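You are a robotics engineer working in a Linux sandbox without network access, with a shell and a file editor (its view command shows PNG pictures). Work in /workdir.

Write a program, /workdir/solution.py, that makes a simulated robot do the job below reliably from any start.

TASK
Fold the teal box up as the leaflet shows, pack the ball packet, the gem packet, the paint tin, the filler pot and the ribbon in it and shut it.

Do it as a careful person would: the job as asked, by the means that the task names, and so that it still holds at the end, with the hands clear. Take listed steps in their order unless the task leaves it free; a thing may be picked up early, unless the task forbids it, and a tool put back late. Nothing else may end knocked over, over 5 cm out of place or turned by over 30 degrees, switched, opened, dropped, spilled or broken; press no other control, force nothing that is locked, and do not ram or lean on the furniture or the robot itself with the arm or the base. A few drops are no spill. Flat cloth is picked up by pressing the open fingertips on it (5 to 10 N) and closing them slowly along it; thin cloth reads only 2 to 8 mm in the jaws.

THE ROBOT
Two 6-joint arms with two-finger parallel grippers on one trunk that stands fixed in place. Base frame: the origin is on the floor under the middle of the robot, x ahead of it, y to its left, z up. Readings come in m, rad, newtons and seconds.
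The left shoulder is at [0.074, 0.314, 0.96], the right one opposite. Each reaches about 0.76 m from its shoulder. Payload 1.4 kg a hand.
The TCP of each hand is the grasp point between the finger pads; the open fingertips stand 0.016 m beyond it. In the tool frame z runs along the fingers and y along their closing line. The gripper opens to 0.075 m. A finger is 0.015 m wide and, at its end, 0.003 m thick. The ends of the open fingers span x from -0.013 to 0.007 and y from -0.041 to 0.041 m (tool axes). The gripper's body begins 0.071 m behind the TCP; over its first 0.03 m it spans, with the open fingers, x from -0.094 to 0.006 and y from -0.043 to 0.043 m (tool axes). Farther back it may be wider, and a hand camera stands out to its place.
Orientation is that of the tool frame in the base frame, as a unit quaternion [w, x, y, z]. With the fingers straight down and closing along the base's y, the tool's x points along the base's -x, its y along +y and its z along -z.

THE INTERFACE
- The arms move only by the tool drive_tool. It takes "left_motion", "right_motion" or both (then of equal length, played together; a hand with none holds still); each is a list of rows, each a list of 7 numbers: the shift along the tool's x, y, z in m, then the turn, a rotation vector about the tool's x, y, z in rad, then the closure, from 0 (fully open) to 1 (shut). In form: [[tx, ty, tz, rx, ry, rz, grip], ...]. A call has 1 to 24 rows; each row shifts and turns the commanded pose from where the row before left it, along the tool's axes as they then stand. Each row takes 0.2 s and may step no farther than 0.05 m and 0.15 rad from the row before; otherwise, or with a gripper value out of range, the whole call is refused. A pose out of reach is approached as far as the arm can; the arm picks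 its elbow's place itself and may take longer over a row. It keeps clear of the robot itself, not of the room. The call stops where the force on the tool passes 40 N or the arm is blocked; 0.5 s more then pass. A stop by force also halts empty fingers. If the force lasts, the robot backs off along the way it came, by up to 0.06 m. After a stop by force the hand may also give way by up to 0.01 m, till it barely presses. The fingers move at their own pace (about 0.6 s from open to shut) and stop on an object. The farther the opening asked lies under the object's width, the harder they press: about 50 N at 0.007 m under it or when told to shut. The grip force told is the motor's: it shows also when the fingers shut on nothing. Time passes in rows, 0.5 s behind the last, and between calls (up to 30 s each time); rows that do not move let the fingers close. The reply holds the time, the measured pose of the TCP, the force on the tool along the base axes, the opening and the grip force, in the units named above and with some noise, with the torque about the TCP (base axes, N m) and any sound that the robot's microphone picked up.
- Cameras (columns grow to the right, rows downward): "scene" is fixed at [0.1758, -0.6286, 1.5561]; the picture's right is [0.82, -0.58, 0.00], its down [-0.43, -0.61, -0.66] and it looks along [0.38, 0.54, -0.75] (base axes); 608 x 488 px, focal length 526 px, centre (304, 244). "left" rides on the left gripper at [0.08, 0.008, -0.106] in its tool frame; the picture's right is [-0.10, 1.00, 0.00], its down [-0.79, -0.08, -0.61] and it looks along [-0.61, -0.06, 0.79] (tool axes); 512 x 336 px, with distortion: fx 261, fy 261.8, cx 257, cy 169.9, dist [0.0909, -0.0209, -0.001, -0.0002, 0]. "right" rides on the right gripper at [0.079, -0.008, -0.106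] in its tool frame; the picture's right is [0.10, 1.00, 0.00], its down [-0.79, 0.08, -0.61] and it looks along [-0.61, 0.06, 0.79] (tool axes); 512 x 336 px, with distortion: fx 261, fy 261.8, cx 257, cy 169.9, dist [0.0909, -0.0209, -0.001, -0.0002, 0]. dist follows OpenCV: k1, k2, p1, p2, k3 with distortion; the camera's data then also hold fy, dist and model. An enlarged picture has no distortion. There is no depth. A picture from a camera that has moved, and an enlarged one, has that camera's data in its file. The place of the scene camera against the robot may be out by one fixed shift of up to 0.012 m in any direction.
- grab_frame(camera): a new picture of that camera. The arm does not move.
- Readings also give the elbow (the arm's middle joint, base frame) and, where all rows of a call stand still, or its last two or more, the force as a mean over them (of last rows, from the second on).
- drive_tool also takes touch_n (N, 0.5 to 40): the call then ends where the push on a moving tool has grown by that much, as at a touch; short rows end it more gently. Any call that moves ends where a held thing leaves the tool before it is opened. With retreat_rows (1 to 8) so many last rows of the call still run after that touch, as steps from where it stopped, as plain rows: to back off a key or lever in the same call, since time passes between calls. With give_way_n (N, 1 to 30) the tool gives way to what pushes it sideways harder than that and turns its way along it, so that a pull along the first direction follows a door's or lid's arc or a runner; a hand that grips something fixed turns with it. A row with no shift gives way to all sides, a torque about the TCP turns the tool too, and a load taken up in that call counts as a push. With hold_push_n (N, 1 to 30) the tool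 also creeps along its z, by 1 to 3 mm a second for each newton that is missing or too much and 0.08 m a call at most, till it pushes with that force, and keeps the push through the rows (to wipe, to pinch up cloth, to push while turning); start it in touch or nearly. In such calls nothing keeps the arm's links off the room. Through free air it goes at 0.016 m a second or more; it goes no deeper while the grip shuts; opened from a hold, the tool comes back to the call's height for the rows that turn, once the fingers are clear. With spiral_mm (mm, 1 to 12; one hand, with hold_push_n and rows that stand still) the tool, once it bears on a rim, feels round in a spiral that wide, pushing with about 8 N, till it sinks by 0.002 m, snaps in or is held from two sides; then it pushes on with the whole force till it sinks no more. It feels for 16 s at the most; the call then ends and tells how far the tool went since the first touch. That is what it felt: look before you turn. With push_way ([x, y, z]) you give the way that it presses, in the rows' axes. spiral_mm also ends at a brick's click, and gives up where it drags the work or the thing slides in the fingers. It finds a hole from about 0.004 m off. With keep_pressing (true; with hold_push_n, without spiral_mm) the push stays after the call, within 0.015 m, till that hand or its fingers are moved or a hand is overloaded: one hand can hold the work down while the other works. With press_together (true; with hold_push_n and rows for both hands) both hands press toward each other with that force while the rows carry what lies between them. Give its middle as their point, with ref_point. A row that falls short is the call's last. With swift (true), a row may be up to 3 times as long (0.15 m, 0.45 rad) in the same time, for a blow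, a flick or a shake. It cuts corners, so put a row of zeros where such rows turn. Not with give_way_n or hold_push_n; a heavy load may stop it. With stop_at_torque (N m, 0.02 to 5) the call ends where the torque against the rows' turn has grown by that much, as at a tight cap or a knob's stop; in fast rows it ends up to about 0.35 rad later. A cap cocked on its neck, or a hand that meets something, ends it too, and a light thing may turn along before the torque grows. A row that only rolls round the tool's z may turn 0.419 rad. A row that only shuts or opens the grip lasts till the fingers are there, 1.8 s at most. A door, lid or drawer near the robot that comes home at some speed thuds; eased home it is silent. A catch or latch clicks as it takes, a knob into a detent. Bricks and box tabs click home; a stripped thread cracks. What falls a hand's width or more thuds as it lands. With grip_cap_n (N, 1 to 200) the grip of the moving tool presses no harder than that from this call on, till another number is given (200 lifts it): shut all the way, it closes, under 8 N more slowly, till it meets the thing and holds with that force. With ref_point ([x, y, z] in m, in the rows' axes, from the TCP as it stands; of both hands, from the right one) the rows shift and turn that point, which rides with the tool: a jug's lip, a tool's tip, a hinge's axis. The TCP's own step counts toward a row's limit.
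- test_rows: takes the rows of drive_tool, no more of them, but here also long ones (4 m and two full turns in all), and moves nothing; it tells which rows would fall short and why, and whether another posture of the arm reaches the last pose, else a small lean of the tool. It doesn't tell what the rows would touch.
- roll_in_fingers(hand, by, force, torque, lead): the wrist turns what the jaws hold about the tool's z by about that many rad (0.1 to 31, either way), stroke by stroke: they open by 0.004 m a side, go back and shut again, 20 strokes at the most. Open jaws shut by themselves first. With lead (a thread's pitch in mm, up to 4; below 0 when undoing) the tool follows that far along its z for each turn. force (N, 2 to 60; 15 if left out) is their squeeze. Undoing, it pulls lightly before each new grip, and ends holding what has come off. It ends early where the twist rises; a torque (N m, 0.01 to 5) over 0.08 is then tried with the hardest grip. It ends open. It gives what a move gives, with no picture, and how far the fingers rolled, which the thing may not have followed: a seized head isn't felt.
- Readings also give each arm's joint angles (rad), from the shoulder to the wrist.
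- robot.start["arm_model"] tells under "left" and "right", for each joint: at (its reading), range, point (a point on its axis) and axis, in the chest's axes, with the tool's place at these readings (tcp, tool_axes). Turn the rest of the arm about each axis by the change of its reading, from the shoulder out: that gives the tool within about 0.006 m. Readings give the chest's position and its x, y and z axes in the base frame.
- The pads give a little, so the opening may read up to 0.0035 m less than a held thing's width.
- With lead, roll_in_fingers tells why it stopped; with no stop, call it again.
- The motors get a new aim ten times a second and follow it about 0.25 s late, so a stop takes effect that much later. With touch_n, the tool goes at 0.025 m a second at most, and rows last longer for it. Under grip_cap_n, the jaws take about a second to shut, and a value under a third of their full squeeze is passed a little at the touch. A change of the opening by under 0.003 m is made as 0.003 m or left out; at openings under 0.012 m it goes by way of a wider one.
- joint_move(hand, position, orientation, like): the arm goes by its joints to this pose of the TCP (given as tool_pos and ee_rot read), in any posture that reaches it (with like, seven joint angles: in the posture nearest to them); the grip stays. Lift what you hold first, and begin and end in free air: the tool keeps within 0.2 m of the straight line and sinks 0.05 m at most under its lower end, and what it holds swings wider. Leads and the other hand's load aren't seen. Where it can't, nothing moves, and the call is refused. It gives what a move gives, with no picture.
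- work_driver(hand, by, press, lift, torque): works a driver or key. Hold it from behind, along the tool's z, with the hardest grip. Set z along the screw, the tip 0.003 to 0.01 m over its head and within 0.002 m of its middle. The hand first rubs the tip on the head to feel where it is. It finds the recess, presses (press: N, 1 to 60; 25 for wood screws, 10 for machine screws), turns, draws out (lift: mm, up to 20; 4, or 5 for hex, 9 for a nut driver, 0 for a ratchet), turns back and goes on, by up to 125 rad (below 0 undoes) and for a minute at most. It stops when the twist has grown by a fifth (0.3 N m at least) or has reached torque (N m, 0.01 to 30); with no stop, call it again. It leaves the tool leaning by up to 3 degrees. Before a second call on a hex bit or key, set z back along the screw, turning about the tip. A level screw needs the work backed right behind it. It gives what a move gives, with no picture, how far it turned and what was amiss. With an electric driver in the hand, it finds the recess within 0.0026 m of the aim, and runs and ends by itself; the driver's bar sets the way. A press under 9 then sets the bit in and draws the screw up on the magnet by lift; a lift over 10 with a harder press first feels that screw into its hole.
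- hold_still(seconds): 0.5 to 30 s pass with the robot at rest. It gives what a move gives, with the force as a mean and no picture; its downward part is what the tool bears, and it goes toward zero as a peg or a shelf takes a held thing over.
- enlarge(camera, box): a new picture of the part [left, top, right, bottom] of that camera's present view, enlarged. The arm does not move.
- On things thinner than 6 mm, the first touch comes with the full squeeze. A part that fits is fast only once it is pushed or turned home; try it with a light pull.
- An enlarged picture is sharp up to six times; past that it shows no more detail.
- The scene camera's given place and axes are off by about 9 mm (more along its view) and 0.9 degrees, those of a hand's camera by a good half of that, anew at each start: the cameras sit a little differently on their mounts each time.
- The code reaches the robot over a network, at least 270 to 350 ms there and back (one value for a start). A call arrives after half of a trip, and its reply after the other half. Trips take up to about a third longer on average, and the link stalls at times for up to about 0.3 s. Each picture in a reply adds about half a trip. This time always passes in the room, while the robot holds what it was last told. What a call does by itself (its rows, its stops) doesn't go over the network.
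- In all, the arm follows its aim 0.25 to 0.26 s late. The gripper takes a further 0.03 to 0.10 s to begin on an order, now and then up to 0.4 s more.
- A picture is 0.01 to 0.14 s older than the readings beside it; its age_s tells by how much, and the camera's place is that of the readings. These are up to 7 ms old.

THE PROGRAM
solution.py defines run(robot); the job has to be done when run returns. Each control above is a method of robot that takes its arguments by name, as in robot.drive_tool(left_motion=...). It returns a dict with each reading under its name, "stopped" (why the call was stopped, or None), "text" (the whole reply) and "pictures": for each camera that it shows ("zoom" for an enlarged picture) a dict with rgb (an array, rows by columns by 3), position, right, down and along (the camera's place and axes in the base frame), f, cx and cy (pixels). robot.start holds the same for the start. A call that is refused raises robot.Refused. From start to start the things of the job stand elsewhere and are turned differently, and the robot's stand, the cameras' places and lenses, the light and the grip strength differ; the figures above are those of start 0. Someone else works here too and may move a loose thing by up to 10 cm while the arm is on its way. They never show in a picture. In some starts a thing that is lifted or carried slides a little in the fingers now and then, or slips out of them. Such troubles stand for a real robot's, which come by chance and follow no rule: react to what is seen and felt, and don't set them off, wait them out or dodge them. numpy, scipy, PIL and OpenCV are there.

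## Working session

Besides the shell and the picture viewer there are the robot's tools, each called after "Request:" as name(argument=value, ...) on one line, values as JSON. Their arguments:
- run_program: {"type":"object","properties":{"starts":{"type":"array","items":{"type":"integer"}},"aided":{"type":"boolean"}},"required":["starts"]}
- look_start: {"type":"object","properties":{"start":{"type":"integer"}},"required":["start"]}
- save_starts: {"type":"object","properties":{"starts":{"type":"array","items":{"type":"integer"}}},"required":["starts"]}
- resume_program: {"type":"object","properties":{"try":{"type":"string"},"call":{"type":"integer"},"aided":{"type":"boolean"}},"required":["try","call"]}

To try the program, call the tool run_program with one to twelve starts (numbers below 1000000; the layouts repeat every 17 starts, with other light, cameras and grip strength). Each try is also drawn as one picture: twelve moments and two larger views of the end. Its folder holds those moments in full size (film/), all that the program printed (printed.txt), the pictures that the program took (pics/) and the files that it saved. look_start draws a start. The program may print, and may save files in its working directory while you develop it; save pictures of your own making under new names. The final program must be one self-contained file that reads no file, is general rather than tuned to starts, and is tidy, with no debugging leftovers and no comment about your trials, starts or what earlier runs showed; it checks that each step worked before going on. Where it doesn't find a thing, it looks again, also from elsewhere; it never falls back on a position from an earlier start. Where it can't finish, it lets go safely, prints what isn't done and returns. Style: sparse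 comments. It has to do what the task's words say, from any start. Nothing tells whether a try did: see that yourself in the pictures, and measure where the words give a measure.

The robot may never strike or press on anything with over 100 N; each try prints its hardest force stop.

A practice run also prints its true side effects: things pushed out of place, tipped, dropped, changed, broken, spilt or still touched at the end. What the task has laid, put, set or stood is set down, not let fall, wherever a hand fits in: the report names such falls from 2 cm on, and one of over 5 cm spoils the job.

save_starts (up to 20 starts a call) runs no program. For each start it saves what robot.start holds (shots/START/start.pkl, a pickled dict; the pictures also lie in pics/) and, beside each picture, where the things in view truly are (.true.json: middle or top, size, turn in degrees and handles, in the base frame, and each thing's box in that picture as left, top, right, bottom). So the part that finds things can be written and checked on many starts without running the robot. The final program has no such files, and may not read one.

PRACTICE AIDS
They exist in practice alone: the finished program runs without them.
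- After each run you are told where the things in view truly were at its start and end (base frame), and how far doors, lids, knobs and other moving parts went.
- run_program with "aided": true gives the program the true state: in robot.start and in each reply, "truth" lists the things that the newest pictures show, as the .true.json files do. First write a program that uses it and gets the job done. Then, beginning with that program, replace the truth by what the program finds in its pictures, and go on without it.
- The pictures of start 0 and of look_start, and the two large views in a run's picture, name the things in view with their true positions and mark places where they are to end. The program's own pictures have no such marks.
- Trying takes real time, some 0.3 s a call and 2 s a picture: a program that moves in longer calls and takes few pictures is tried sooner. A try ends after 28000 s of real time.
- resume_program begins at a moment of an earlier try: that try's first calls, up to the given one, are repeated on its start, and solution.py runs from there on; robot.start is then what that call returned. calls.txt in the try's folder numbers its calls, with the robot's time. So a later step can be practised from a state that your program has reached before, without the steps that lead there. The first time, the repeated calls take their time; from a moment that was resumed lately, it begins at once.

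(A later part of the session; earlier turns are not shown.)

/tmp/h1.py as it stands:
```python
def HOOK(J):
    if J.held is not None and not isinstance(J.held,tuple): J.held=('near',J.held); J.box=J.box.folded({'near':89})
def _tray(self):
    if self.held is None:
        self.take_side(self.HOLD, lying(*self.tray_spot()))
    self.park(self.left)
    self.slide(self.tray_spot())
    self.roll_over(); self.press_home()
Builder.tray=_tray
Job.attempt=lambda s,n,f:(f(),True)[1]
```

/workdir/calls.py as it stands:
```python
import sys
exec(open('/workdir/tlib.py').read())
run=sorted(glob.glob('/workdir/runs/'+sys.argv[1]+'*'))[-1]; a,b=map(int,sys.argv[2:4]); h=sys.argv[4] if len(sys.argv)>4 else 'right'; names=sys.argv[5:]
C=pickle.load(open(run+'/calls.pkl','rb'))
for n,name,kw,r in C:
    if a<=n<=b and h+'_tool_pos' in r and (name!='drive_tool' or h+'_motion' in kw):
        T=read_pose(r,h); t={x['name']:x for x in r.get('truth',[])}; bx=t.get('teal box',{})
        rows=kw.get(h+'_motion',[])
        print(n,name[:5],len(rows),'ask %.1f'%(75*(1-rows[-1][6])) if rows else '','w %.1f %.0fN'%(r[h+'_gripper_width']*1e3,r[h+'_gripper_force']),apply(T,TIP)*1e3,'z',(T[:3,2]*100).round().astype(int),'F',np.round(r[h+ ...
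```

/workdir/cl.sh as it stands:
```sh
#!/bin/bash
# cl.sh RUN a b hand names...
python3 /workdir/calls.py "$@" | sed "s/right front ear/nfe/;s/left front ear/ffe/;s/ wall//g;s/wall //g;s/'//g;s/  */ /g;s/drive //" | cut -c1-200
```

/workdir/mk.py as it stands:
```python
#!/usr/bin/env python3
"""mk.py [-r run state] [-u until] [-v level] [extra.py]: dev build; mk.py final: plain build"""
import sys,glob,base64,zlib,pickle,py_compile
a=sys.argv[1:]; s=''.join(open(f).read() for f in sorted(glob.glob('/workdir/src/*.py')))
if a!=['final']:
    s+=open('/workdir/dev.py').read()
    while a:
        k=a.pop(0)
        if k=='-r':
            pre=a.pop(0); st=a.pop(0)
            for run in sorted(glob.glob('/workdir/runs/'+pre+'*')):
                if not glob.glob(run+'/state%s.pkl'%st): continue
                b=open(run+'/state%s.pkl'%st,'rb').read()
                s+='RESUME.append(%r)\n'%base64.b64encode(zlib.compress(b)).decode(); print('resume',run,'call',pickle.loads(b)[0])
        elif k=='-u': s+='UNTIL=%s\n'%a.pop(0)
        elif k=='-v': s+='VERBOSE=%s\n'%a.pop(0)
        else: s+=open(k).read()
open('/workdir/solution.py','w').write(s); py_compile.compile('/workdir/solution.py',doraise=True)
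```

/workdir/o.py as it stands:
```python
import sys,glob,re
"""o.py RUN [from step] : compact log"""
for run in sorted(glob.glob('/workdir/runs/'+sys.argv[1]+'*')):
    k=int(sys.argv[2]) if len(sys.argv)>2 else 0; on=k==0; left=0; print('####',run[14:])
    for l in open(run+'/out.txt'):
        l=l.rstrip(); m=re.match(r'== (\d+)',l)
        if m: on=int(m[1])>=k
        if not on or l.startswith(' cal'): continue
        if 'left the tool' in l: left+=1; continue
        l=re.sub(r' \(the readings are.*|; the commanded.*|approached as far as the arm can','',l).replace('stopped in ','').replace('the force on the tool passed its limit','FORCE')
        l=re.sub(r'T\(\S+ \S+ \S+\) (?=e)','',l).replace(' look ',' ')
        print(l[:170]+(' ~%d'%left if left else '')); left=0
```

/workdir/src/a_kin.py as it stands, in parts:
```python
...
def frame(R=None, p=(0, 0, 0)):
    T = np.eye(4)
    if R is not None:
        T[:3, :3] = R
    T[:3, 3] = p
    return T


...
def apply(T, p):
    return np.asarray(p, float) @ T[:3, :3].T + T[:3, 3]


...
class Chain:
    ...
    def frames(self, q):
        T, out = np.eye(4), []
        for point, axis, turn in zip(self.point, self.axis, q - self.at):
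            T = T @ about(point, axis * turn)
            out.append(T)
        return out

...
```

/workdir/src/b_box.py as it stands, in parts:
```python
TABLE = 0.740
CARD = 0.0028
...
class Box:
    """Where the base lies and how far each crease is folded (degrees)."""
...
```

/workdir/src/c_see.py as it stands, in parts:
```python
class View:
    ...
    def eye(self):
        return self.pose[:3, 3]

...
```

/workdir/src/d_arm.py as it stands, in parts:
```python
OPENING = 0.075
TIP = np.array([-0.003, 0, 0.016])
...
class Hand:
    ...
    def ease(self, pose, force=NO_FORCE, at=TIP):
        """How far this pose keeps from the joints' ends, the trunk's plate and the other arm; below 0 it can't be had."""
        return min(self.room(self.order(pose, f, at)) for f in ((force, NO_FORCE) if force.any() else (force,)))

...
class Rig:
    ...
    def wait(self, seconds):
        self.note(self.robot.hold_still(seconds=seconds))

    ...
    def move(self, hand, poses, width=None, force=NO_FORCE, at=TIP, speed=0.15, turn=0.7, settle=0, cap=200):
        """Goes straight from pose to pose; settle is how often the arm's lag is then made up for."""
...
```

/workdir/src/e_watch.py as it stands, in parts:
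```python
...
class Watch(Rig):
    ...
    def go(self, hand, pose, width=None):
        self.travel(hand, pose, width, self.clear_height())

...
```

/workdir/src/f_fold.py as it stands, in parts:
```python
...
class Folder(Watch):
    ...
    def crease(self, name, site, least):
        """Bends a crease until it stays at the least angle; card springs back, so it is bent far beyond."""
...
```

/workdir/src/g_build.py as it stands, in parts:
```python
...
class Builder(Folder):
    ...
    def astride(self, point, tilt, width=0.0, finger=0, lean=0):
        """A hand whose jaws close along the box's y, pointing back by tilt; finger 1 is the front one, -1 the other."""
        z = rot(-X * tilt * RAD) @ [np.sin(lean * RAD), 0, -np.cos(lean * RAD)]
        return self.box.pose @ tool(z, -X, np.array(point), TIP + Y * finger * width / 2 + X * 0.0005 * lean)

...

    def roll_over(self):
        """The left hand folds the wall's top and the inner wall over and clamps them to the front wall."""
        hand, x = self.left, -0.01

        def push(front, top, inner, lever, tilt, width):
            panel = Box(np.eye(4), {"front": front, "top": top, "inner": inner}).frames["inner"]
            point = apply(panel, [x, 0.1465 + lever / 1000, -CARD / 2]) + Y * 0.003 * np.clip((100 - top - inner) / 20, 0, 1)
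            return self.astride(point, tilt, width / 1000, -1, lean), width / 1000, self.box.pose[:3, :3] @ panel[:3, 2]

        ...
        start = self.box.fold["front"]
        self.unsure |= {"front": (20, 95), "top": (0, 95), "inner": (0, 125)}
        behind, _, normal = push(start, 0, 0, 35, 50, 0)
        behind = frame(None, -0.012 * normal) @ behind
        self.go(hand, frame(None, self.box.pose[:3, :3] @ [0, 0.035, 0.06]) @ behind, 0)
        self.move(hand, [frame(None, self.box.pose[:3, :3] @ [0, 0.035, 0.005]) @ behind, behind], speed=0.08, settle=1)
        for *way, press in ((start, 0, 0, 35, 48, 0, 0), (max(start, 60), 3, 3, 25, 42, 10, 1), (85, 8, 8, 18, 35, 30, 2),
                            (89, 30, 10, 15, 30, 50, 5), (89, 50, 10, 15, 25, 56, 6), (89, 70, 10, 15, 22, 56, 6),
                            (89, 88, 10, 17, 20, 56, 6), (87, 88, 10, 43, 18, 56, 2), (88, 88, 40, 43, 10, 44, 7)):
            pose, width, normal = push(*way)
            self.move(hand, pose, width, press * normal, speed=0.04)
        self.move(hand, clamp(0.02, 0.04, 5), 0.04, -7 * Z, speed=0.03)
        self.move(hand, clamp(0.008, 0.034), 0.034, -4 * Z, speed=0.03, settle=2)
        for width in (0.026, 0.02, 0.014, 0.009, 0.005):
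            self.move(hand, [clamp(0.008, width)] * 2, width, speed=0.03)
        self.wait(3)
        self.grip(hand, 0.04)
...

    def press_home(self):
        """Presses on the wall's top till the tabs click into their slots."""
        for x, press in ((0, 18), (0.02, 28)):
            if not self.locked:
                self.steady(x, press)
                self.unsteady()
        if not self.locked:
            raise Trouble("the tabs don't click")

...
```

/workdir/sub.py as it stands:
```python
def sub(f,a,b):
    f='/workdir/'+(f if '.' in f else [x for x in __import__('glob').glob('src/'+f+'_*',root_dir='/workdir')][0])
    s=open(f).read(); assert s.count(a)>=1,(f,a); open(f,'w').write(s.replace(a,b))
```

```bash
cd /workdir; r=062; python3 o.py $r | cut -c1-200; ./cl.sh $r 293 999 left "front wall" "wall top" "inner wall" "right front ear" "left front ear" "left side"
```

```text
#### 062_start12
== 5 the inner wall #286 t=637
  ! #313 left hand out of reach, : row 1 (row 1: the arm can't take that pose from this posture; short by 0.0 m and 0.07 rad)
Traceback (most recent call last):
  File "solution.py", line 1425, in run
    print('==',i,steps[i][0],'#%d t=%.0f'%(spy.n,spy.t)); ok=JOB.attempt(*steps[i])
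                                                             ~~~~~~~~~~~^^^^^^^^^^^
  File "solution.py", line 1447, in <lambda>
    Job.attempt=lambda s,n,f:(f(),True)[1]
                              ~^^
  File "solution.py", line 1445, in _tray
    self.roll_over(); self.press_home()
    ~~~~~~~~~~~~~~^^
  File "solution.py", line 1410, in f
    r=_f(self,*a,**k); say(_n); return r
  File "solution.py", line 1233, in roll_over
    self.grip(hand, 0.04)
    ~~~~~~~~~^^^^^^^^^^^^
  File "solution.py", line 683, in grip
    self.move(hand, hand.want, width, hand.force, hand.at, cap=cap)
    ~~~~~~~~~^^^^^^^^^^^^^^^^^^^^^^^^^^^^^^^^^^^^^^^^^^^^^^^^^^^^^^
  File "solution.py", line 674, in move
    self.play(hand, steps, cap)
    ~~~~~~~~~^^^^^^^^^^^^^^^^^^
  File "solution.py", line 654, in play
    raise Trouble(stop)
<run_path>.Trouble: the arm can't reach the pose
293 1 ask 0.0 w 0.0 46N [394. 156. 775.4] z [ 3 -78 -63] F [1 0 2] [0.406, -0.025, 0.742] {inner: 1.4, top: 2.2, front: 28.0, nfe: 82.7, ffe: 80.8}
294 2 ask 0.0 w 0.0 46N [395.1 148.8 784. ] z [ 2 -76 -65] F [ 2 1 -2] [0.406, -0.024, 0.742] {inner: 1.4, top: 2.2, front: 28.5, nfe: 82.8, ffe: 80.8}
295 7 ask 10.0 w 10.0 0N [394.6 109.3 811.8] z [ 2 -69 -72] F [ 2 2 -4] [0.406, -0.025, 0.742] {inner: 3.1, top: 4.5, front: 56.7, nfe: 87.0, ffe: 81.0}
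296 4 ask 30.0 w 29.7 0N [394.6 73.9 813.4] z [ 2 -61 -79] F [-1 3 0] [0.406, -0.025, 0.742] {inner: 3.2, top: 5.2, front: 86.7, nfe: 89.4, ffe: 88.7}
297 2 ask 50.0 w 49.7 0N [395.2 73.1 801.9] z [ 2 -53 -84] F [-2 5 5] [0.406, -0.025, 0.742] {top: 13.2, inner: 9.0, front: 90.6, nfe: 90.2, ffe: 92.1}
298 1 ask 56.0 w 55.6 0N [395.6 71.2 800.9] z [ 2 -46 -89] F [-1 6 6] [0.406, -0.026, 0.742] {top: 23.6, inner: 10.8, front: 90.6, nfe: 91.2, ffe: 93.9}
299 1 ask 56.0 w 55.6 0N [396. 68.8 798.2] z [ 2 -41 -91] F [-2 5 9] [0.406, -0.026, 0.742] {top: 35.9, inner: 11.3, front: 90.6, nfe: 91.2, ffe: 96.1}
300 2 ask 56.0 w 55.6 0N [395.7 68.1 797.3] z [ 2 -38 -93] F [-2 6 11] [0.406, -0.027, 0.742] {top: 38.6, inner: 13.6, front: 90.6, nfe: 91.2, ffe: 96.9}
301 4 ask 56.0 w 55.1 0N [395. 59.7 792.7] z [ 1 -29 -96] F [-4 9 8] [0.406, -0.027, 0.742] {top: 69.5, front: 91.1, inner: 11.4, nfe: 106.2, ffe: 104.1, left side: 84.7}
302 3 ask 44.0 w 44.3 0N [395.5 56.1 789.2] z [ 1 -17 -99] F [ 1 1 15] [0.406, -0.027, 0.742] {top: 85.6, front: 90.9, inner: 10.6, nfe: 100.4, ffe: 103.0, left side: 89.7}
303 2 ask 40.0 w 40.0 0N [394.9 52.1 789.4] z [ 0 -11 -99] F [-2 8 18] [0.406, -0.027, 0.742] {top: 86.3, inner: 11.8, front: 90.9, nfe: 100.3, ffe: 102.9, left side: 90.2}
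304 3 ask 34.0 w 33.8 0N [395.1 48.8 789.9] z [ 0 -4 -100] F [-2 6 19] [0.406, -0.028, 0.742] {top: 87.2, inner: 13.2, front: 90.9, nfe: 99.9, ffe: 102.7, left side: 90.6}
305 1 ask 34.0 w 33.5 0N [394.9 48.1 788.2] z [ 1 -2 -100] F [-2 8 26] [0.405, -0.028, 0.742] {top: 86.7, inner: 18.2, front: 90.9, nfe: 99.3, ffe: 102.2, left side: 91.2}
306 1 ask 34.0 w 33.5 0N [393.9 47.8 787.5] z [ 2 -2 -100] F [ 2 5 26] [0.405, -0.028, 0.742] {top: 87.3, inner: 20.5, front: 90.9, nfe: 98.6, ffe: 101.6, left side: 91.5}
307 3 ask 26.0 w 25.1 0N [394.2 43.6 788. ] z [ 3 -3 -100] F [ 0 6 23] [0.405, -0.028, 0.742] {top: 87.5, inner: 22.1, front: 90.8, nfe: 97.9, ffe: 100.6, left side: 91.5}
308 2 ask 20.0 w 20.5 1N [394.6 42. 787.6] z [ 4 -4 -100] F [ 1 2 23] [0.405, -0.028, 0.742] {top: 87.9, inner: 23.3, front: 90.7, nfe: 97.2, ffe: 99.8, left side: 91.5}
309 2 ask 14.0 w 18.1 22N [394.6 42.8 787.3] z [ 4 -4 -100] F [-1 3 22] [0.405, -0.028, 0.742] {top: 86.8, inner: 29.8, front: 90.7, nfe: 96.3, ffe: 98.4, left side: 91.5}
310 2 ask 9.0 w 11.1 12N [394.7 46.1 787.3] z [ 4 -4 -100] F [ 1 2 22] [0.405, -0.029, 0.742] {top: 99.0, front: 90.5, inner: 45.7, nfe: 92.0, ffe: 92.1, left side: 91.2}
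311 2 ask 5.0 w 10.5 39N [394.7 46.3 787.4] z [ 4 -4 -100] F [ 2 2 23] [0.405, -0.029, 0.742] {top: 98.6, front: 90.5, inner: 48.5, nfe: 91.2, ffe: 91.5, left side: 91.2}
312 hold_ 0 w 10.5 39N [394.7 46.4 787.4] z [ 4 -4 -100] F [ 0 2 23] [0.405, -0.029, 0.742] {top: 98.7, front: 90.5, inner: 49.1, nfe: 90.0, ffe: 90.0, left side: 91.2}
313 1 ask 40.0 w 40.5 0N [395.1 46.3 791.1] z [ 4 -5 -100] F [0 0 1] [0.405, -0.029, 0.742] {top: 79.8, inner: 31.3, front: 84.7, nfe: 89.3, ffe: 89.1, left side: 88.1}
```

```bash
cd /workdir; python3 - <<'E'
exec(open('/workdir/sub.py').read())
sub('g','''(89, 88, 10, 17, 20, 56, 6), (87, 88, 10, 43, 18, 56, 2), (88, 88, 40, 43, 10, 44, 7)):''','''(89, 88, 10, 19, 22, 56, 6), (89, 88, 10, 19, 22, 56, 6), (86, 55, 3, 22, 25, 56, 0),
                            (86, 52, 3, 44, 25, 56, 0), (88, 70, 5, 46, 22, 56, 1), (88, 88, 10, 46, 18, 56, 3),
                            (88, 88, 25, 45, 15, 50, 7), (88, 88, 40, 44, 10, 44, 7)):''')
E
./mk.py -r 058 5 -u 6 /tmp/h1.py
```

```text
resume /workdir/runs/058_start12 call 286
resume /workdir/runs/058_start3 call 352
resume /workdir/runs/058_start5 call 262
```

Request:
resume_program(try="058_start12", call=286, aided=true)

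```text
start 12: the program ran to its end; ended at 743 s after 61 calls; force stops 0; side effects: kit box inner is still touched; kit box right side is still touched; picture: runs/063_start12/film.png
truly, at the start (base frame, m): teal box middle [0.503, -0.131, 0.741], turned 169.0 degrees; ball packet middle [0.491, 0.269, 0.758], turned 65.0 degrees; teal box inside top [0.503, -0.133, 0.743], turned 169.0 degrees; gem packet middle [0.58, 0.272, 0.757], turned 65.0 degrees; paint tin middle [0.623, 0.165, 0.758], turned 65.0 degrees; filler pot middle [0.656, 0.237, 0.758], turned 65.0 degrees; ribbon middle [0.547, 0.199, 0.757], turned 65.0 degrees; teal box right front ear middle [0.417, -0.001, 0.741], turned to -0.0 degrees (shut 90.0, open 0.0); teal box right side middle [0.397, -0.111, 0.741], turned to -0.0 degrees (shut 90.0, open 0.0); teal box right back ear middle [0.376, -0.222, 0.741], turned to 0.0 degrees (shut 90.0, open 0.0); teal box front wall middle [0.524, -0.02, 0.741], turned to -0.0 degrees (shut 90.0, open 0.0); teal box wall top middle [0.529, 0.01, 0.741], turned to -0.0 degrees (shut 90.0, open 0.0); teal box inner wall middle [0.535, 0.039, 0.741], turned to -0.0 degrees (shut 90.0, open 0.0); teal box back wall middle [0.482, -0.243, 0.741], turned to -0.0 degrees (shut 90.0, open 0.0); teal box right lid wing middle [0.366, -0.334, 0.741], turned to 0.0 degrees (shut 90.0, open 0.0); teal box left front ear middle [0.63, -0.04, 0.741], turned to -0.0 degrees (shut 90.0, open 0.0)
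truly, at the end (base frame, m): teal box middle [0.407, -0.02, 0.743], turned -178.0 degrees; teal box inside top [0.407, -0.022, 0.745], turned -178.0 degrees; gem packet middle [0.58, 0.272, 0.757], turned 65.0 degrees; paint tin middle [0.623, 0.165, 0.758], turned 65.0 degrees; filler pot middle [0.656, 0.237, 0.758], turned 65.0 degrees; ribbon middle [0.547, 0.199, 0.757], turned 65.0 degrees; teal box inner wall middle [0.406, 0.083, 0.804], turned to 89.4 degrees (shut 90.0, open 0.0); teal box wall top middle [0.405, 0.103, 0.786], turned to 6.6 degrees (shut 90.0, open 0.0); teal box right side middle [0.325, -0.023, 0.771], turned to 87.5 degrees (shut 90.0, open 0.0); teal box right back ear middle [0.357, -0.106, 0.771], turned to 87.6 degrees (shut 90.0, open 0.0); teal box front wall middle [0.405, 0.084, 0.764], turned to 48.9 degrees (shut 90.0, open 0.0); teal box left front ear middle [0.463, 0.069, 0.774], turned to 80.9 degrees (shut 90.0, open 0.0); teal box right front ear middle [0.352, 0.064, 0.772], turned to 85.0 degrees (shut 90.0, open 0.0); teal box back wall middle [0.41, -0.134, 0.743], turned to 0.2 degrees (shut 90.0, open 0.0); teal box left back ear middle [0.467, -0.104, 0.773], turned to 87.1 degrees (shut 90.0, open 0.0); teal box left side middle [0.494, -0.018, 0.768], turned to 80.1 degrees (shut 90.0, open 0.0)
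truly, parts that move: teal box right front ear turns from 90 (shut) to 0 (open) degrees: -0 at the start, -0 to 108.4 on the way, 85 at the end; teal box right side turns from 90 (shut) to 0 (open) degrees: -0 at the start, -0 to 91.9 on the way, 87.5 at the end; teal box right back ear turns from 90 (shut) to 0 (open) degrees: 0 at the start, 0 to 87.8 on the way, 87.6 at the end; teal box front wall turns from 90 (shut) to 0 (open) degrees: -0 at the start, -0 to 91.2 on the way, 48.9 at the end; teal box wall top turns from 90 (shut) to 0 (open) degrees: -0 at the start, -1.4 to 58.8 on the way, 6.6 at the end; teal box inner wall turns from 90 (shut) to 0 (open) degrees: -0 at the start, -0 to 123.7 on the way, 89.4 at the end; teal box back wall turns from 90 (shut) to 0 (open) degrees: -0 at the start, -1.5 to 1.8 on the way, 0.2 at the end; teal box right lid wing turns from 90 (shut) to 0 (open) degrees: 0 at the start, 0 to 0.1 on the way, 0.1 at the end
```

```bash
cd /workdir; r=063; python3 o.py $r | cut -c1-200|grep -v '^  *[~^]\|File'; ./cl.sh $r 298 999 left "front wall" "wall top" "inner wall" "right front ear" "left front ear" "left side"
```

```text
#### 063_start12
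== 5 the inner wall #286 t=637
  #324 roll_over T(0.418 0.006 2 tilt9) front 86 top 40 inner 99 near 92 nfe 90 nbe 88 far 88 ffe 89 ~5
Traceback (most recent call last): ~1
<run_path>.Trouble: the tabs don't click
298 1 ask 56.0 w 55.6 0N [396.2 73. 801. ] z [ 2 -46 -89] F [-1 6 6] [0.406, -0.027, 0.742] {top: 19.1, inner: 10.4, front: 90.6, nfe: 91.4, ffe: 93.1}
299 1 ask 56.0 w 55.6 0N [396.3 69.7 798.3] z [ 2 -41 -91] F [0 4 7] [0.406, -0.027, 0.742] {top: 34.7, inner: 10.4, front: 90.6, nfe: 91.5, ffe: 95.8}
300 2 ask 56.0 w 55.6 1N [396.3 68.6 796.1] z [ 2 -41 -91] F [ 1 3 12] [0.406, -0.027, 0.742] {top: 39.3, inner: 13.0, front: 90.6, nfe: 91.8, ffe: 97.1}
301 1 ask 56.0 w 55.6 1N [396.3 68.4 795.8] z [ 2 -41 -91] F [ 0 4 11] [0.406, -0.027, 0.742] {top: 40.4, inner: 12.7, front: 90.6, nfe: 91.8, ffe: 97.3}
302 3 ask 56.0 w 55.6 0N [396.6 71.8 801.4] z [ 2 -44 -90] F [-2 2 2] [0.406, -0.027, 0.742] {top: 29.9, inner: 5.2, front: 90.5, nfe: 90.3, ffe: 94.4}
303 3 ask 56.0 w 55.4 0N [395.8 68.3 806.8] z [ 2 -40 -92] F [-1 5 -1] [0.406, -0.027, 0.742] {top: 30.6, inner: 5.1, front: 90.5, nfe: 90.1, ffe: 94.6}
304 3 ask 56.0 w 55.1 0N [395.9 60.4 803. ] z [ 2 -35 -94] F [-5 9 4] [0.406, -0.028, 0.742] {top: 40.6, inner: 12.8, front: 90.7, nfe: 93.6, ffe: 96.8}
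305 3 ask 56.0 w 55.4 0N [395.4 56.6 796.8] z [ 1 -29 -96] F [-2 8 10] [0.406, -0.028, 0.742] {top: 36.9, inner: 39.8, front: 91.2, nfe: 108.4, ffe: 96.8, left side: 79.6}
306 2 ask 50.0 w 50.2 0N [395.5 55.2 791.9] z [ 0 -26 -97] F [-2 6 15] [0.406, -0.028, 0.742] {top: 36.2, inner: 56.6, front: 91.2, nfe: 107.2, ffe: 96.2, left side: 80.6}
307 1 ask 44.0 w 44.3 1N [395.7 53.3 791.9] z [ 0 -19 -98] F [ 0 3 16] [0.406, -0.028, 0.742] {top: 36.7, inner: 62.1, front: 91.1, nfe: 105.4, ffe: 95.9, left side: 81.4}
308 2 ask 40.0 w 39.4 7N [395.8 35.8 765.6] z [ 2 -14 -99] F [-4 2 8] [0.406, -0.028, 0.742] {inner: 102.9, top: 32.1, front: 89.2, nfe: 89.6, ffe: 89.9, left side: 83.8}
309 3 ask 34.0 w 33.5 3N [394.5 36.7 765.2] z [ 1 -7 -100] F [ 0 -1 0] [0.406, -0.028, 0.742] {inner: 107.3, front: 89.0, top: 36.1, nfe: 89.6, ffe: 89.5, left side: 85.1}
310 1 ask 34.0 w 33.2 1N [395.5 37.4 758.4] z [ 2 -5 -100] F [-3 2 6] [0.406, -0.028, 0.742] {inner: 110.8, front: 89.2, top: 37.0, nfe: 89.6, ffe: 89.5, left side: 85.5}
311 1 ask 34.0 w 32.9 1N [396.4 38.2 742.3] z [ 2 -4 -100] F [ 2 -2 5] [0.407, -0.028, 0.742] {front: 89.3, inner: 113.1, top: 36.1, nfe: 89.6, ffe: 89.5, left side: 85.9}
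312 1 ask 34.0 w 32.9 1N [396.3 39.6 742.8] z [ 2 -3 -100] F [ 0 -1 3] [0.407, -0.028, 0.742] {front: 89.3, inner: 113.0, top: 36.1, nfe: 89.6, ffe: 89.5, left side: 86.0}
313 3 ask 26.0 w 27.5 14N [396.1 42.6 743.6] z [ 2 -3 -100] F [ 2 -1 1] [0.406, -0.028, 0.742] {front: 89.9, inner: 119.7, top: 35.8, nfe: 89.6, ffe: 89.6, left side: 86.5}
314 2 ask 20.0 w 19.4 11N [395. 47.5 743.9] z [ 2 -2 -100] F [ 2 -2 0] [0.405, -0.026, 0.742] {front: 90.4, inner: 123.7, top: 42.4, nfe: 89.9, ffe: 89.9, left side: 87.0}
315 1 ask 20.0 w 18.9 8N [395.2 47.7 744.1] z [ 2 -2 -100] F [ 3 -3 -2] [0.405, -0.026, 0.742] {front: 90.4, inner: 123.4, top: 43.5, nfe: 89.9, ffe: 89.9, left side: 87.1}
316 2 ask 14.0 w 14.0 2N [393.9 50.3 744.5] z [ 1 -3 -100] F [-1 0 0] [0.404, -0.025, 0.742] {front: 90.4, inner: 120.9, top: 52.6, nfe: 89.9, ffe: 89.9, left side: 87.5}
317 1 ask 14.0 w 14.0 2N [393.8 52. 744.6] z [ 1 -2 -100] F [ 2 -1 0] [0.404, -0.025, 0.742] {front: 90.4, inner: 121.0, top: 52.6, nfe: 89.9, ffe: 89.9, left side: 87.5}
318 2 ask 9.0 w 10.3 6N [393. 53.1 744.5] z [ 2 -2 -100] F [0 0 0] [0.404, -0.025, 0.742] {front: 90.5, inner: 121.1, top: 57.0, nfe: 90.0, ffe: 90.0, left side: 87.7}
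319 1 ask 9.0 w 8.4 59N [393.4 53.6 744.8] z [ 2 -2 -100] F [ 1 -1 0] [0.404, -0.024, 0.742] {front: 90.5, inner: 121.2, top: 58.2, nfe: 89.9, ffe: 89.9, left side: 87.8}
320 1 ask 9.0 w 8.4 59N [393.2 55.5 744.8] z [ 1 -1 -100] F [-2 0 -1] [0.404, -0.024, 0.742] {front: 90.5, inner: 121.1, top: 58.4, nfe: 89.9, ffe: 89.9, left side: 87.8}
321 2 ask 5.0 w 8.6 26N [393.3 55.7 745.1] z [ 2 -1 -100] F [ 2 -2 0] [0.404, -0.023, 0.742] {front: 90.5, inner: 120.9, top: 58.6, nfe: 90.0, ffe: 90.0, left side: 87.8}
322 hold_ 0 w 8.6 26N [393.3 55.8 745. ] z [ 2 -1 -100] F [ 2 -3 0] [0.404, -0.023, 0.742] {front: 90.5, inner: 120.6, top: 58.8, nfe: 90.0, ffe: 90.0, left side: 87.9}
323 1 ask 40.0 w 39.7 0N [393. 55.1 745.4] z [ 1 -2 -100] F [ 0 -1 0] [0.404, -0.023, 0.742] {front: 89.1, inner: 111.2, top: 48.4, nfe: 89.6, ffe: 89.5, left side: 87.7}
324 3 ask 40.0 w 40.5 5N [400. 65.2 802. ] z [ 2 2 -100] F [ 1 1 -8] [0.418, 0.006, 0.773] 9 {inner: 99.1, front: 86.5, top: 39.9, nfe: 89.5, ffe: 89.3, left side: 87.5}
325 joint 0 w 40.2 3N [401.2 64.6 799.3] z [ 2 2 -100] F [-4 3 -3] [0.419, 0.004, 0.772] 9 {inner: 99.2, front: 86.5, top: 39.8, nfe: 89.5, ffe: 89.3, left side: 87.6}
326 24 ask 12.0 w 11.6 8N [398.2 66.4 810.9] z [ -2 -11 -99] F [0 0 0] [0.416, -0.006, 0.766] 7 {top: 43.8, inner: 122.3, front: 90.3, nfe: 89.8, ffe: 89.8, left side: 87.2}
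327 20 ask 12.0 w 11.6 0N [405. 86.6 837.3] z [ 2 -88 -48] F [ 6 0 -2] [0.418, -0.005, 0.755] 4 {inner: 80.1, top: -1.4, front: 62.0, nfe: 84.8, ffe: 82.8}
328 2 ask 12.0 w 11.3 0N [406.8 70.3 817.2] z [ 2 -89 -45] F [0 2 5] [0.419, -0.02, 0.748] 4 {inner: 95.3, top: 10.7, front: 60.6, nfe: 83.8, ffe: 82.8}
329 1 ask 12.0 w 11.1 0N [404.7 69.1 812.8] z [ 1 -90 -44] F [-2 1 6] [0.417, -0.023, 0.746] 3 {inner: 95.4, top: 10.7, front: 60.1, nfe: 84.0, ffe: 82.3}
330 1 ask 12.0 w 11.1 0N [404. 68.2 811.7] z [ 1 -90 -44] F [-1 1 7] [0.417, -0.024, 0.746] 3 {inner: 95.5, top: 10.7, front: 60.0, nfe: 84.2, ffe: 82.3}
331 3 ask 12.0 w 11.1 0N [403.8 56.9 812.7] z [ 0 -90 -43] F [-2 2 6] [0.416, -0.024, 0.746] 3 {top: 10.7, inner: 95.2, front: 70.5, nfe: 86.3, ffe: 97.3, left side: 80.6}
332 1 ask 12.0 w 11.1 0N [403.5 55.4 812.8] z [ 0 -90 -43] F [1 2 7] [0.416, -0.025, 0.746] 3 {top: 10.7, inner: 95.2, front: 71.7, nfe: 86.5, ffe: 99.0, left side: 80.8}
333 2 ask 12.0 w 11.1 0N [402.6 51.8 811.3] z [ -1 -91 -41] F [0 1 9] [0.416, -0.025, 0.745] 2 {top: 10.7, inner: 95.2, front: 75.1, nfe: 87.3, ffe: 104.0, left side: 81.8}
334 5 ask 12.0 w 10.0 0N [398.3 54.3 800. ] z [ -1 -90 -44] F [ 1 1 24] [0.414, -0.028, 0.743] 1 {top: 14.3, inner: 101.5, front: 71.1, nfe: 87.5, ffe: 99.9, left side: 88.7}
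335 5 ask 12.0 w 11.1 0N [398.5 52.9 804.9] z [ -2 -91 -42] F [-4 1 7] [0.414, -0.028, 0.743] 1 {top: 14.3, inner: 101.6, front: 71.3, nfe: 87.7, ffe: 100.0, left side: 88.8}
336 2 ask 12.0 w 11.6 0N [395.8 82.3 813.4] z [ -1 -88 -48] F [0 0 1] [0.41, -0.022, 0.744] 1 {inner: 86.4, top: 6.0, front: 51.3, nfe: 85.1, ffe: 81.0}
337 joint 0 w 11.6 0N [395.4 81.1 814.2] z [ -1 -88 -48] F [ 4 0 -2] [0.41, -0.022, 0.744] 1 {inner: 85.1, top: 6.0, front: 51.2, nfe: 85.0, ffe: 80.9}
338 3 ask 12.0 w 11.6 0N [423.9 87. 840.1] z [ 2 -88 -48] F [-3 0 0] [0.411, -0.018, 0.745] 2 {inner: 76.6, top: 3.8, front: 51.2, ffe: 80.9, nfe: 84.8}
339 2 ask 12.0 w 11.3 0N [427.5 74.1 811.4] z [ 2 -88 -47] F [0 2 4] [0.412, -0.02, 0.745] 2 {inner: 99.5, top: 10.8, front: 49.7, ffe: 81.6, nfe: 84.3, left side: 80.0}
340 1 ask 12.0 w 11.3 0N [427.3 71.9 809.2] z [ 3 -89 -46] F [2 3 2] [0.412, -0.022, 0.744] 1 {inner: 99.5, top: 10.8, front: 50.1, ffe: 82.3, nfe: 84.4, left side: 80.0}
341 1 ask 12.0 w 11.3 0N [426.2 71.4 807. ] z [ 2 -89 -46] F [-2 1 6] [0.411, -0.023, 0.743] 1 {inner: 99.5, top: 10.8, front: 50.1, ffe: 82.3, nfe: 84.4, left side: 80.0}
342 3 ask 12.0 w 11.3 0N [426.5 57.6 809.2] z [ 1 -89 -45] F [1 2 6] [0.411, -0.023, 0.743] 1 {inner: 99.2, top: 10.8, front: 63.8, ffe: 102.2, nfe: 86.5, left side: 81.0}
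343 1 ask 12.0 w 11.1 0N [426.2 56.7 809. ] z [ 1 -89 -45] F [2 1 5] [0.411, -0.023, 0.743] 1 {inner: 99.2, top: 10.8, front: 64.6, ffe: 103.3, nfe: 86.6, left side: 81.3}
344 2 ask 12.0 w 11.1 0N [426.3 53.8 808. ] z [ 1 -90 -43] F [0 1 9] [0.411, -0.024, 0.743] 1 {inner: 99.2, top: 10.8, front: 67.8, ffe: 108.0, nfe: 87.0, left side: 82.3}
345 8 ask 12.0 w 10.0 0N [424.3 55.1 799.3] z [ 1 -89 -45] F [ 1 0 22] [0.412, -0.025, 0.743] 1 {inner: 103.2, top: 12.8, front: 67.3, ffe: 108.3, nfe: 87.2, left side: 88.6}
346 8 ask 12.0 w 11.1 0N [424.6 53.7 804.8] z [ 1 -90 -43] F [4 1 5] [0.411, -0.025, 0.743] 1 {inner: 103.5, top: 12.8, front: 67.3, ffe: 108.3, nfe: 87.4, left side: 89.0}
347 2 ask 12.0 w 11.3 0N [416.5 82.3 812.9] z [ 0 -87 -49] F [ 4 -1 -2] [0.407, -0.02, 0.743] 1 {inner: 89.4, top: 6.6, front: 49.4, ffe: 81.1, nfe: 85.1}
```

```bash
cd /workdir; python3 - <<'E'
s=open('/workdir/src/g_build.py').read()
a=s.index('    def roll_over'); b=s.index('    def press_home')
s=s[:a]+'''    def on_inner(self, front, top, inner, lever, tilt, width=0, lean=0):
        """The left hand's rear fingertip on the outer face of the inner wall, lever mm from its crease."""
        panel = Box(np.eye(4), {"front": front, "top": top, "inner": inner}).frames["inner"]
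        return self.astride(apply(panel, [-0.01, 0.1465 + lever / 1000, -CARD / 2]), tilt, width / 1000, -1, lean)

    def fold_top(self):
        """Pushes close to the narrow top strip, as farther out the inner wall's crease would give instead."""
        hand, start = self.left, self.box.fold["front"]
        self.unsure |= {"front": (20, 95), "top": (0, 95), "inner": (0, 125)}
        behind = frame(None, [0, 0.008, -0.01]) @ self.on_inner(start, 0, 0, 30, 52)
        self.go(hand, frame(None, [0, 0.04, 0.06]) @ behind, 0)
        self.move(hand, [frame(None, [0, 0.04, 0.005]) @ behind, behind], speed=0.08, settle=1)
        self.move(hand, [self.on_inner(max(start, a), 2, 2, r, 52) for a, r in ((35, 22), (50, 16), (65, 11), (80, 8))],
                  speed=0.05, settle=1)
        for top, tilt, press in ((10, 52, 4), (30, 50, 10), (50, 45, 12), (70, 38, 12), (88, 30, 12), (88, 30, 18), (88, 30, 24)):
            pose = self.on_inner(90, top, 8, 8, tilt)
            self.move(hand, [pose] * 2, force=press * pose[:3, 2], speed=0.04)
            if apply(hand.pose, TIP)[2] < TABLE + 0.059:
                break
        self.wait(5)
        self.move(hand, self.on_inner(88, 60, 2, 10, 30))

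    def roll_over(self):
        """The left hand folds the inner wall down and clamps it to the front wall."""
        hand = self.left

        def clamp(height, width, tilt=0):
            return self.astride([-0.01, 0.088, height], tilt, width, 1, lean)

        for lean in (0, 8, 14, 20):
            if min(hand.ease(clamp(0.09, 0.075)), hand.ease(clamp(0.008, 0.034), -7 * Z)) > 0.07:
                break
        self.fold_top()
        for *way, width, press in ((86, 52, 2, 25, 28, 30, 0), (86, 52, 2, 45, 25, 56, 0), (89, 70, 5, 46, 22, 56, 1),
                                   (89, 88, 10, 46, 18, 56, 3), (89, 88, 25, 45, 15, 50, 7), (89, 88, 40, 44, 10, 44, 7)):
            self.move(hand, self.on_inner(*way, width, lean), width / 1000, -press * Z, speed=0.04)
        self.move(hand, clamp(0.02, 0.04, 5), 0.04, -7 * Z, speed=0.03)
        self.move(hand, clamp(0.008, 0.034), 0.034, -4 * Z, speed=0.03, settle=2)
        for width in (0.026, 0.02, 0.014, 0.009, 0.005):
            self.move(hand, [clamp(0.008, width)] * 2, width, speed=0.03)
        self.wait(3)
        self.move(hand, clamp(0.011, 0.009), 0.04)
        self.move(hand, [clamp(0.011, 0.055), clamp(0.1, 0.055)], OPENING)

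'''+s[b:]
open('/workdir/src/g_build.py','w').write(s)
E
./mk.py -r 058 5 -u 6 /tmp/h1.py
```

```text
resume /workdir/runs/058_start12 call 286
resume /workdir/runs/058_start3 call 352
resume /workdir/runs/058_start5 call 262
```

Request:
resume_program(try="058_start12", call=286, aided=true)

```text
start 12: the program ran to its end; ended at 739 s after 55 calls; force stops 0; side effects: kit box right side is still touched; picture: runs/064_start12/film.png
truly, at the start (base frame, m): teal box middle [0.503, -0.131, 0.741], turned 169.0 degrees; ball packet middle [0.491, 0.269, 0.758], turned 65.0 degrees; teal box inside top [0.503, -0.133, 0.743], turned 169.0 degrees; gem packet middle [0.58, 0.272, 0.757], turned 65.0 degrees; paint tin middle [0.623, 0.165, 0.758], turned 65.0 degrees; filler pot middle [0.656, 0.237, 0.758], turned 65.0 degrees; ribbon middle [0.547, 0.199, 0.757], turned 65.0 degrees; teal box right front ear middle [0.417, -0.001, 0.741], turned to -0.0 degrees (shut 90.0, open 0.0); teal box right side middle [0.397, -0.111, 0.741], turned to -0.0 degrees (shut 90.0, open 0.0); teal box right back ear middle [0.376, -0.222, 0.741], turned to 0.0 degrees (shut 90.0, open 0.0); teal box front wall middle [0.524, -0.02, 0.741], turned to -0.0 degrees (shut 90.0, open 0.0); teal box wall top middle [0.529, 0.01, 0.741], turned to -0.0 degrees (shut 90.0, open 0.0); teal box inner wall middle [0.535, 0.039, 0.741], turned to -0.0 degrees (shut 90.0, open 0.0); teal box back wall middle [0.482, -0.243, 0.741], turned to -0.0 degrees (shut 90.0, open 0.0); teal box right lid wing middle [0.366, -0.334, 0.741], turned to 0.0 degrees (shut 90.0, open 0.0); teal box left front ear middle [0.63, -0.04, 0.741], turned to -0.0 degrees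 (shut 90.0, open 0.0)
truly, at the end (base frame, m): teal box middle [0.407, -0.032, 0.742], turned 179.0 degrees; teal box inside top [0.407, -0.034, 0.743], turned 179.0 degrees; gem packet middle [0.58, 0.272, 0.757], turned 65.0 degrees; paint tin middle [0.623, 0.165, 0.758], turned 65.0 degrees; filler pot middle [0.656, 0.237, 0.758], turned 65.0 degrees; ribbon middle [0.547, 0.199, 0.757], turned 65.0 degrees; teal box inner wall middle [0.409, 0.073, 0.814], turned to 1.5 degrees (shut 90.0, open 0.0); teal box wall top middle [0.409, 0.085, 0.787], turned to 60.7 degrees (shut 90.0, open 0.0); teal box right side middle [0.326, -0.031, 0.768], turned to 89.4 degrees (shut 90.0, open 0.0); teal box right back ear middle [0.354, -0.116, 0.768], turned to 87.8 degrees (shut 90.0, open 0.0); teal box front wall middle [0.409, 0.07, 0.763], turned to 52.3 degrees (shut 90.0, open 0.0); teal box left front ear middle [0.466, 0.055, 0.773], turned to 80.9 degrees (shut 90.0, open 0.0); teal box right front ear middle [0.356, 0.053, 0.768], turned to 86.9 degrees (shut 90.0, open 0.0); teal box back wall middle [0.406, -0.146, 0.742], turned to 0.0 degrees (shut 90.0, open 0.0); teal box left back ear middle [0.464, -0.118, 0.773], turned to 87.3 degrees (shut 90.0, open 0.0); teal box left side middle [0.493, -0.033, 0.768], turned to 80.1 degrees (shut 90.0, open 0.0)
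truly, parts that move: teal box right front ear turns from 90 (shut) to 0 (open) degrees: -0 at the start, -0 to 115.4 on the way, 86.9 at the end; teal box right side turns from 90 (shut) to 0 (open) degrees: -0 at the start, -0 to 91.9 on the way, 89.4 at the end; teal box right back ear turns from 90 (shut) to 0 (open) degrees: 0 at the start, 0 to 87.8 on the way, 87.8 at the end; teal box front wall turns from 90 (shut) to 0 (open) degrees: -0 at the start, -0 to 91.4 on the way, 52.3 at the end; teal box wall top turns from 90 (shut) to 0 (open) degrees: -0 at the start, -0 to 104.4 on the way, 60.7 at the end; teal box inner wall turns from 90 (shut) to 0 (open) degrees: -0 at the start, -1.2 to 4.9 on the way, 1.5 at the end; teal box back wall turns from 90 (shut) to 0 (open) degrees: -0 at the start, -0.5 to 0.1 on the way, 0 at the end; teal box right lid wing turns from 90 (shut) to 0 (open) degrees: 0 at the start, 0 to 0.1 on the way, 0.1 at the end
```

```bash
cd /workdir; r=064; python3 o.py $r | cut -c1-200|grep -v '^  *[~^]\|File'; ./cl.sh $r 294 335 left "front wall" "wall top" "inner wall" "right front ear" "left front ear" | sed 's/\[0\.[0-9]*, \(-0.[0-9]*\), 0.74[0-9]\]/\1/'
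```

```text
#### 064_start12
== 5 the inner wall #286 t=637
  #320 roll_over T(0.407 -0.035 -1) front 55 top 56 near 90 nfe 88 nbe 88 ffe 82 fbe 87
Traceback (most recent call last):
<run_path>.Trouble: the tabs don't click
294 10 ask 0.0 w 0.0 46N [395.5 77.3 806.7] z [ 2 -79 -61] F [ 4 2 -1] -0.025 {inner: 2.4, top: 3.7, front: 74.6, nfe: 88.5, ffe: 85.5}
295 1 ask 0.0 w 0.0 46N [395.6 74.8 807.8] z [ 2 -80 -61] F [ 2 1 -2] -0.025 {inner: 2.4, top: 3.7, front: 77.0, nfe: 88.7, ffe: 86.1}
296 3 ask 0.0 w 0.0 46N [392.4 58.1 807. ] z [ 2 -79 -61] F [-1 3 0] -0.026 {top: 4.8, inner: 2.4, front: 90.5, nfe: 90.1, ffe: 90.8}
297 3 ask 0.0 w 0.0 46N [391.6 53.7 802.6] z [ 2 -78 -63] F [-1 8 4] -0.029 {top: 5.0, inner: 1.7, front: 90.6, nfe: 90.3, ffe: 91.0}
298 2 ask 0.0 w 0.0 46N [392.5 48.8 802. ] z [ 1 -73 -68] F [ 3 10 6] -0.032 {top: 7.6, inner: 1.6, front: 91.0, nfe: 101.3, ffe: 92.8}
299 2 ask 0.0 w 0.0 46N [392.7 48.2 801. ] z [ 1 -64 -77] F [ 2 10 10] -0.033 {top: 7.6, inner: 1.5, front: 91.3, nfe: 110.0, ffe: 94.4}
300 2 ask 0.0 w 0.0 46N [393.1 48.7 794. ] z [ 1 -51 -86] F [ 0 9 11] -0.033 {top: 1.8, inner: 1.4, front: 91.1, nfe: 107.0, ffe: 93.3}
301 hold_ 0 w 0.0 46N [393.1 48.5 794. ] z [ 1 -51 -86] F [ 1 9 10] -0.033 {top: 1.8, inner: 1.4, front: 91.1, nfe: 107.0, ffe: 93.3}
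302 4 ask 0.0 w 0.0 46N [393.5 51.1 797.2] z [ 2 -50 -86] F [ 2 1 -2] -0.033 1 {top: 1.8, inner: 1.4, front: 89.9, nfe: 89.6, ffe: 89.6}
303 1 ask 30.0 w 29.7 0N [392.9 63.4 799.1] z [ 3 -44 -90] F [ 1 2 -3] -0.034 2 {top: 1.8, inner: 1.3, front: 90.5, nfe: 90.1, ffe: 90.4}
304 2 ask 56.0 w 55.4 0N [394.4 72.7 799.2] z [ 3 -36 -93] F [ 0 5 -4] -0.036 3 {top: 5.3, inner: 1.3, front: 90.5, nfe: 90.0, ffe: 90.9}
305 3 ask 56.0 w 55.1 0N [395.8 67.3 798.8] z [ 3 -31 -95] F [0 9 4] -0.038 1 {top: 11.5, inner: 3.2, front: 91.3, nfe: 111.5, ffe: 94.5}
306 3 ask 56.0 w 55.1 0N [396.1 65.1 797.2] z [ 2 -25 -97] F [-3 12 12] -0.038 {top: 22.8, inner: 4.9, front: 91.4, nfe: 115.4, ffe: 95.1}
307 2 ask 50.0 w 49.7 0N [396. 61.4 794.8] z [ 1 -23 -97] F [-1 9 18] -0.038 {top: 37.3, inner: 4.8, front: 91.4, nfe: 114.2, ffe: 97.8}
308 1 ask 44.0 w 43.2 0N [395.8 55.3 792.3] z [ 1 -18 -98] F [-2 9 18] -0.038 {top: 73.0, front: 91.3, inner: 2.8, nfe: 113.0, ffe: 107.2}
309 1 ask 40.0 w 39.7 0N [395.8 53.2 793. ] z [ 1 -10 -100] F [-3 9 19] -0.038 {top: 78.1, front: 91.3, inner: 1.9, nfe: 111.5, ffe: 108.2}
310 3 ask 34.0 w 33.5 0N [396.2 50.3 793.5] z [ 1 -4 -100] F [-2 7 21] -0.038 {top: 79.8, inner: 1.4, front: 91.2, nfe: 107.6, ffe: 108.3}
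311 1 ask 34.0 w 33.2 0N [395.7 49.6 793.1] z [ 2 -2 -100] F [-1 9 27] -0.038 {top: 82.0, inner: -1.0, front: 91.1, nfe: 107.4, ffe: 108.5}
312 1 ask 34.0 w 33.2 0N [394.4 49.5 791.9] z [ 2 -2 -100] F [ 4 6 30] -0.038 {top: 83.1, inner: -1.0, front: 91.1, nfe: 107.3, ffe: 108.8}
313 3 ask 26.0 w 25.9 0N [395.4 45.7 791.8] z [ 3 -3 -100] F [ 2 6 25] -0.038 {top: 92.8, front: 91.0, inner: -1.0, nfe: 105.2, ffe: 104.6}
314 2 ask 20.0 w 19.4 0N [395.7 43. 792. ] z [ 3 -5 -100] F [ 2 4 24] -0.038 {top: 93.1, inner: -1.0, front: 91.0, nfe: 104.4, ffe: 104.3}
315 2 ask 14.0 w 14.0 0N [395.9 40.9 791.7] z [ 3 -6 -100] F [ 2 3 25] -0.038 {top: 93.3, inner: -1.1, front: 91.0, nfe: 103.9, ffe: 103.8}
316 2 ask 9.0 w 8.1 0N [396.3 38.3 792. ] z [ 4 -8 -100] F [ 2 3 24] -0.038 {top: 93.4, inner: -1.1, front: 90.9, nfe: 103.8, ffe: 103.4}
317 2 ask 5.0 w 6.5 2N [396.2 37.9 791.8] z [ 4 -9 -100] F [ 0 2 23] -0.038 {top: 93.6, inner: -1.2, front: 90.9, nfe: 103.6, ffe: 102.9}
318 hold_ 0 w 6.5 3N [396.1 37.9 791.8] z [ 4 -9 -100] F [ 1 2 24] -0.038 {top: 93.6, inner: -1.2, front: 90.9, nfe: 103.6, ffe: 102.8}
319 1 ask 40.0 w 40.0 0N [395.5 53. 791.6] z [ 3 -4 -100] F [ 0 8 25] -0.039 {top: 93.7, front: 91.0, inner: -1.2, nfe: 103.6, ffe: 102.7}
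320 4 ask 75.0 w 74.8 0N [381.6 25.5 820.6] z [ 0 -1 -100] F [-2 2 0] -0.035 {inner: 1.2, top: 56.2, nfe: 87.5, front: 54.8, ffe: 82.1}
321 24 ask 12.0 w 12.4 0N [404. 81.6 832.8] z [ 0 -85 -52] F [ 5 1 -2] -0.033 {inner: 1.5, top: 54.5, front: 44.4, nfe: 86.1, ffe: 80.9}
322 2 ask 12.0 w 12.4 0N [403.5 86.5 835.4] z [ 2 -87 -49] F [2 0 0] -0.033 {inner: 1.5, top: 54.5, front: 44.4, nfe: 86.1, ffe: 80.9}
323 2 ask 12.0 w 12.4 0N [405.3 72.7 805.8] z [ 2 -88 -48] F [-1 2 3] -0.033 {inner: 2.2, top: 62.1, front: 55.7, nfe: 87.1, ffe: 80.9}
324 1 ask 12.0 w 12.2 0N [405.1 71.7 805.7] z [ 2 -88 -47] F [0 3 4] -0.033 {inner: 2.2, top: 63.0, front: 56.5, nfe: 87.2, ffe: 80.9}
325 1 ask 12.0 w 12.2 0N [405.1 71.4 805.2] z [ 2 -89 -46] F [-2 2 4] -0.033 {inner: 2.2, top: 66.8, front: 56.1, nfe: 87.2, ffe: 80.9}
326 3 ask 12.0 w 12.2 0N [404.4 58.8 807.9] z [ 2 -89 -46] F [-2 1 6] -0.033 {top: 72.7, inner: 2.2, front: 67.8, nfe: 88.1, ffe: 83.4}
327 1 ask 12.0 w 12.2 0N [404.6 58.3 807.3] z [ 1 -89 -46] F [1 2 2] -0.033 {top: 75.2, inner: 2.2, front: 68.2, nfe: 88.1, ffe: 83.5}
328 2 ask 12.0 w 11.9 0N [404.6 55.5 805.8] z [ 0 -90 -43] F [-2 2 8] -0.033 {top: 77.9, inner: 2.2, front: 71.2, nfe: 88.3, ffe: 88.0}
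329 5 ask 12.0 w 11.1 0N [404.4 61.6 795.2] z [ 1 -88 -47] F [-1 4 22] -0.033 {top: 104.4, inner: -1.0, front: 62.9, nfe: 87.7, ffe: 92.9}
330 5 ask 12.0 w 11.9 0N [404.6 59.3 802.2] z [ 1 -90 -44] F [-1 2 3] -0.033 {top: 99.6, inner: 1.3, front: 64.7, nfe: 87.9, ffe: 92.2}
331 2 ask 12.0 w 12.4 0N [397.3 83.3 813.7] z [ 0 -87 -49] F [ 0 -1 -4] -0.033 {inner: 1.3, top: 58.4, front: 52.2, nfe: 86.9, ffe: 80.9}
332 3 ask 12.0 w 12.4 0N [424.3 87.2 838.8] z [ 2 -87 -49] F [0 0 1] -0.033 {inner: 1.3, top: 58.4, front: 52.2, ffe: 80.9, nfe: 86.9}
333 2 ask 12.0 w 12.4 0N [425.6 73.1 806.2] z [ 2 -88 -48] F [0 0 2] -0.033 {inner: 1.8, top: 64.3, front: 53.9, ffe: 80.9, nfe: 87.0}
334 1 ask 12.0 w 12.2 0N [425.2 72.9 805.2] z [ 2 -88 -48] F [-2 2 4] -0.033 {inner: 1.8, top: 67.1, front: 53.5, ffe: 80.9, nfe: 87.0}
335 1 ask 12.0 w 12.2 0N [425.4 72.6 804.1] z [ 2 -88 -47] F [0 1 2] -0.033 {inner: 1.8, top: 72.1, front: 52.8, ffe: 80.9, nfe: 86.9}
```

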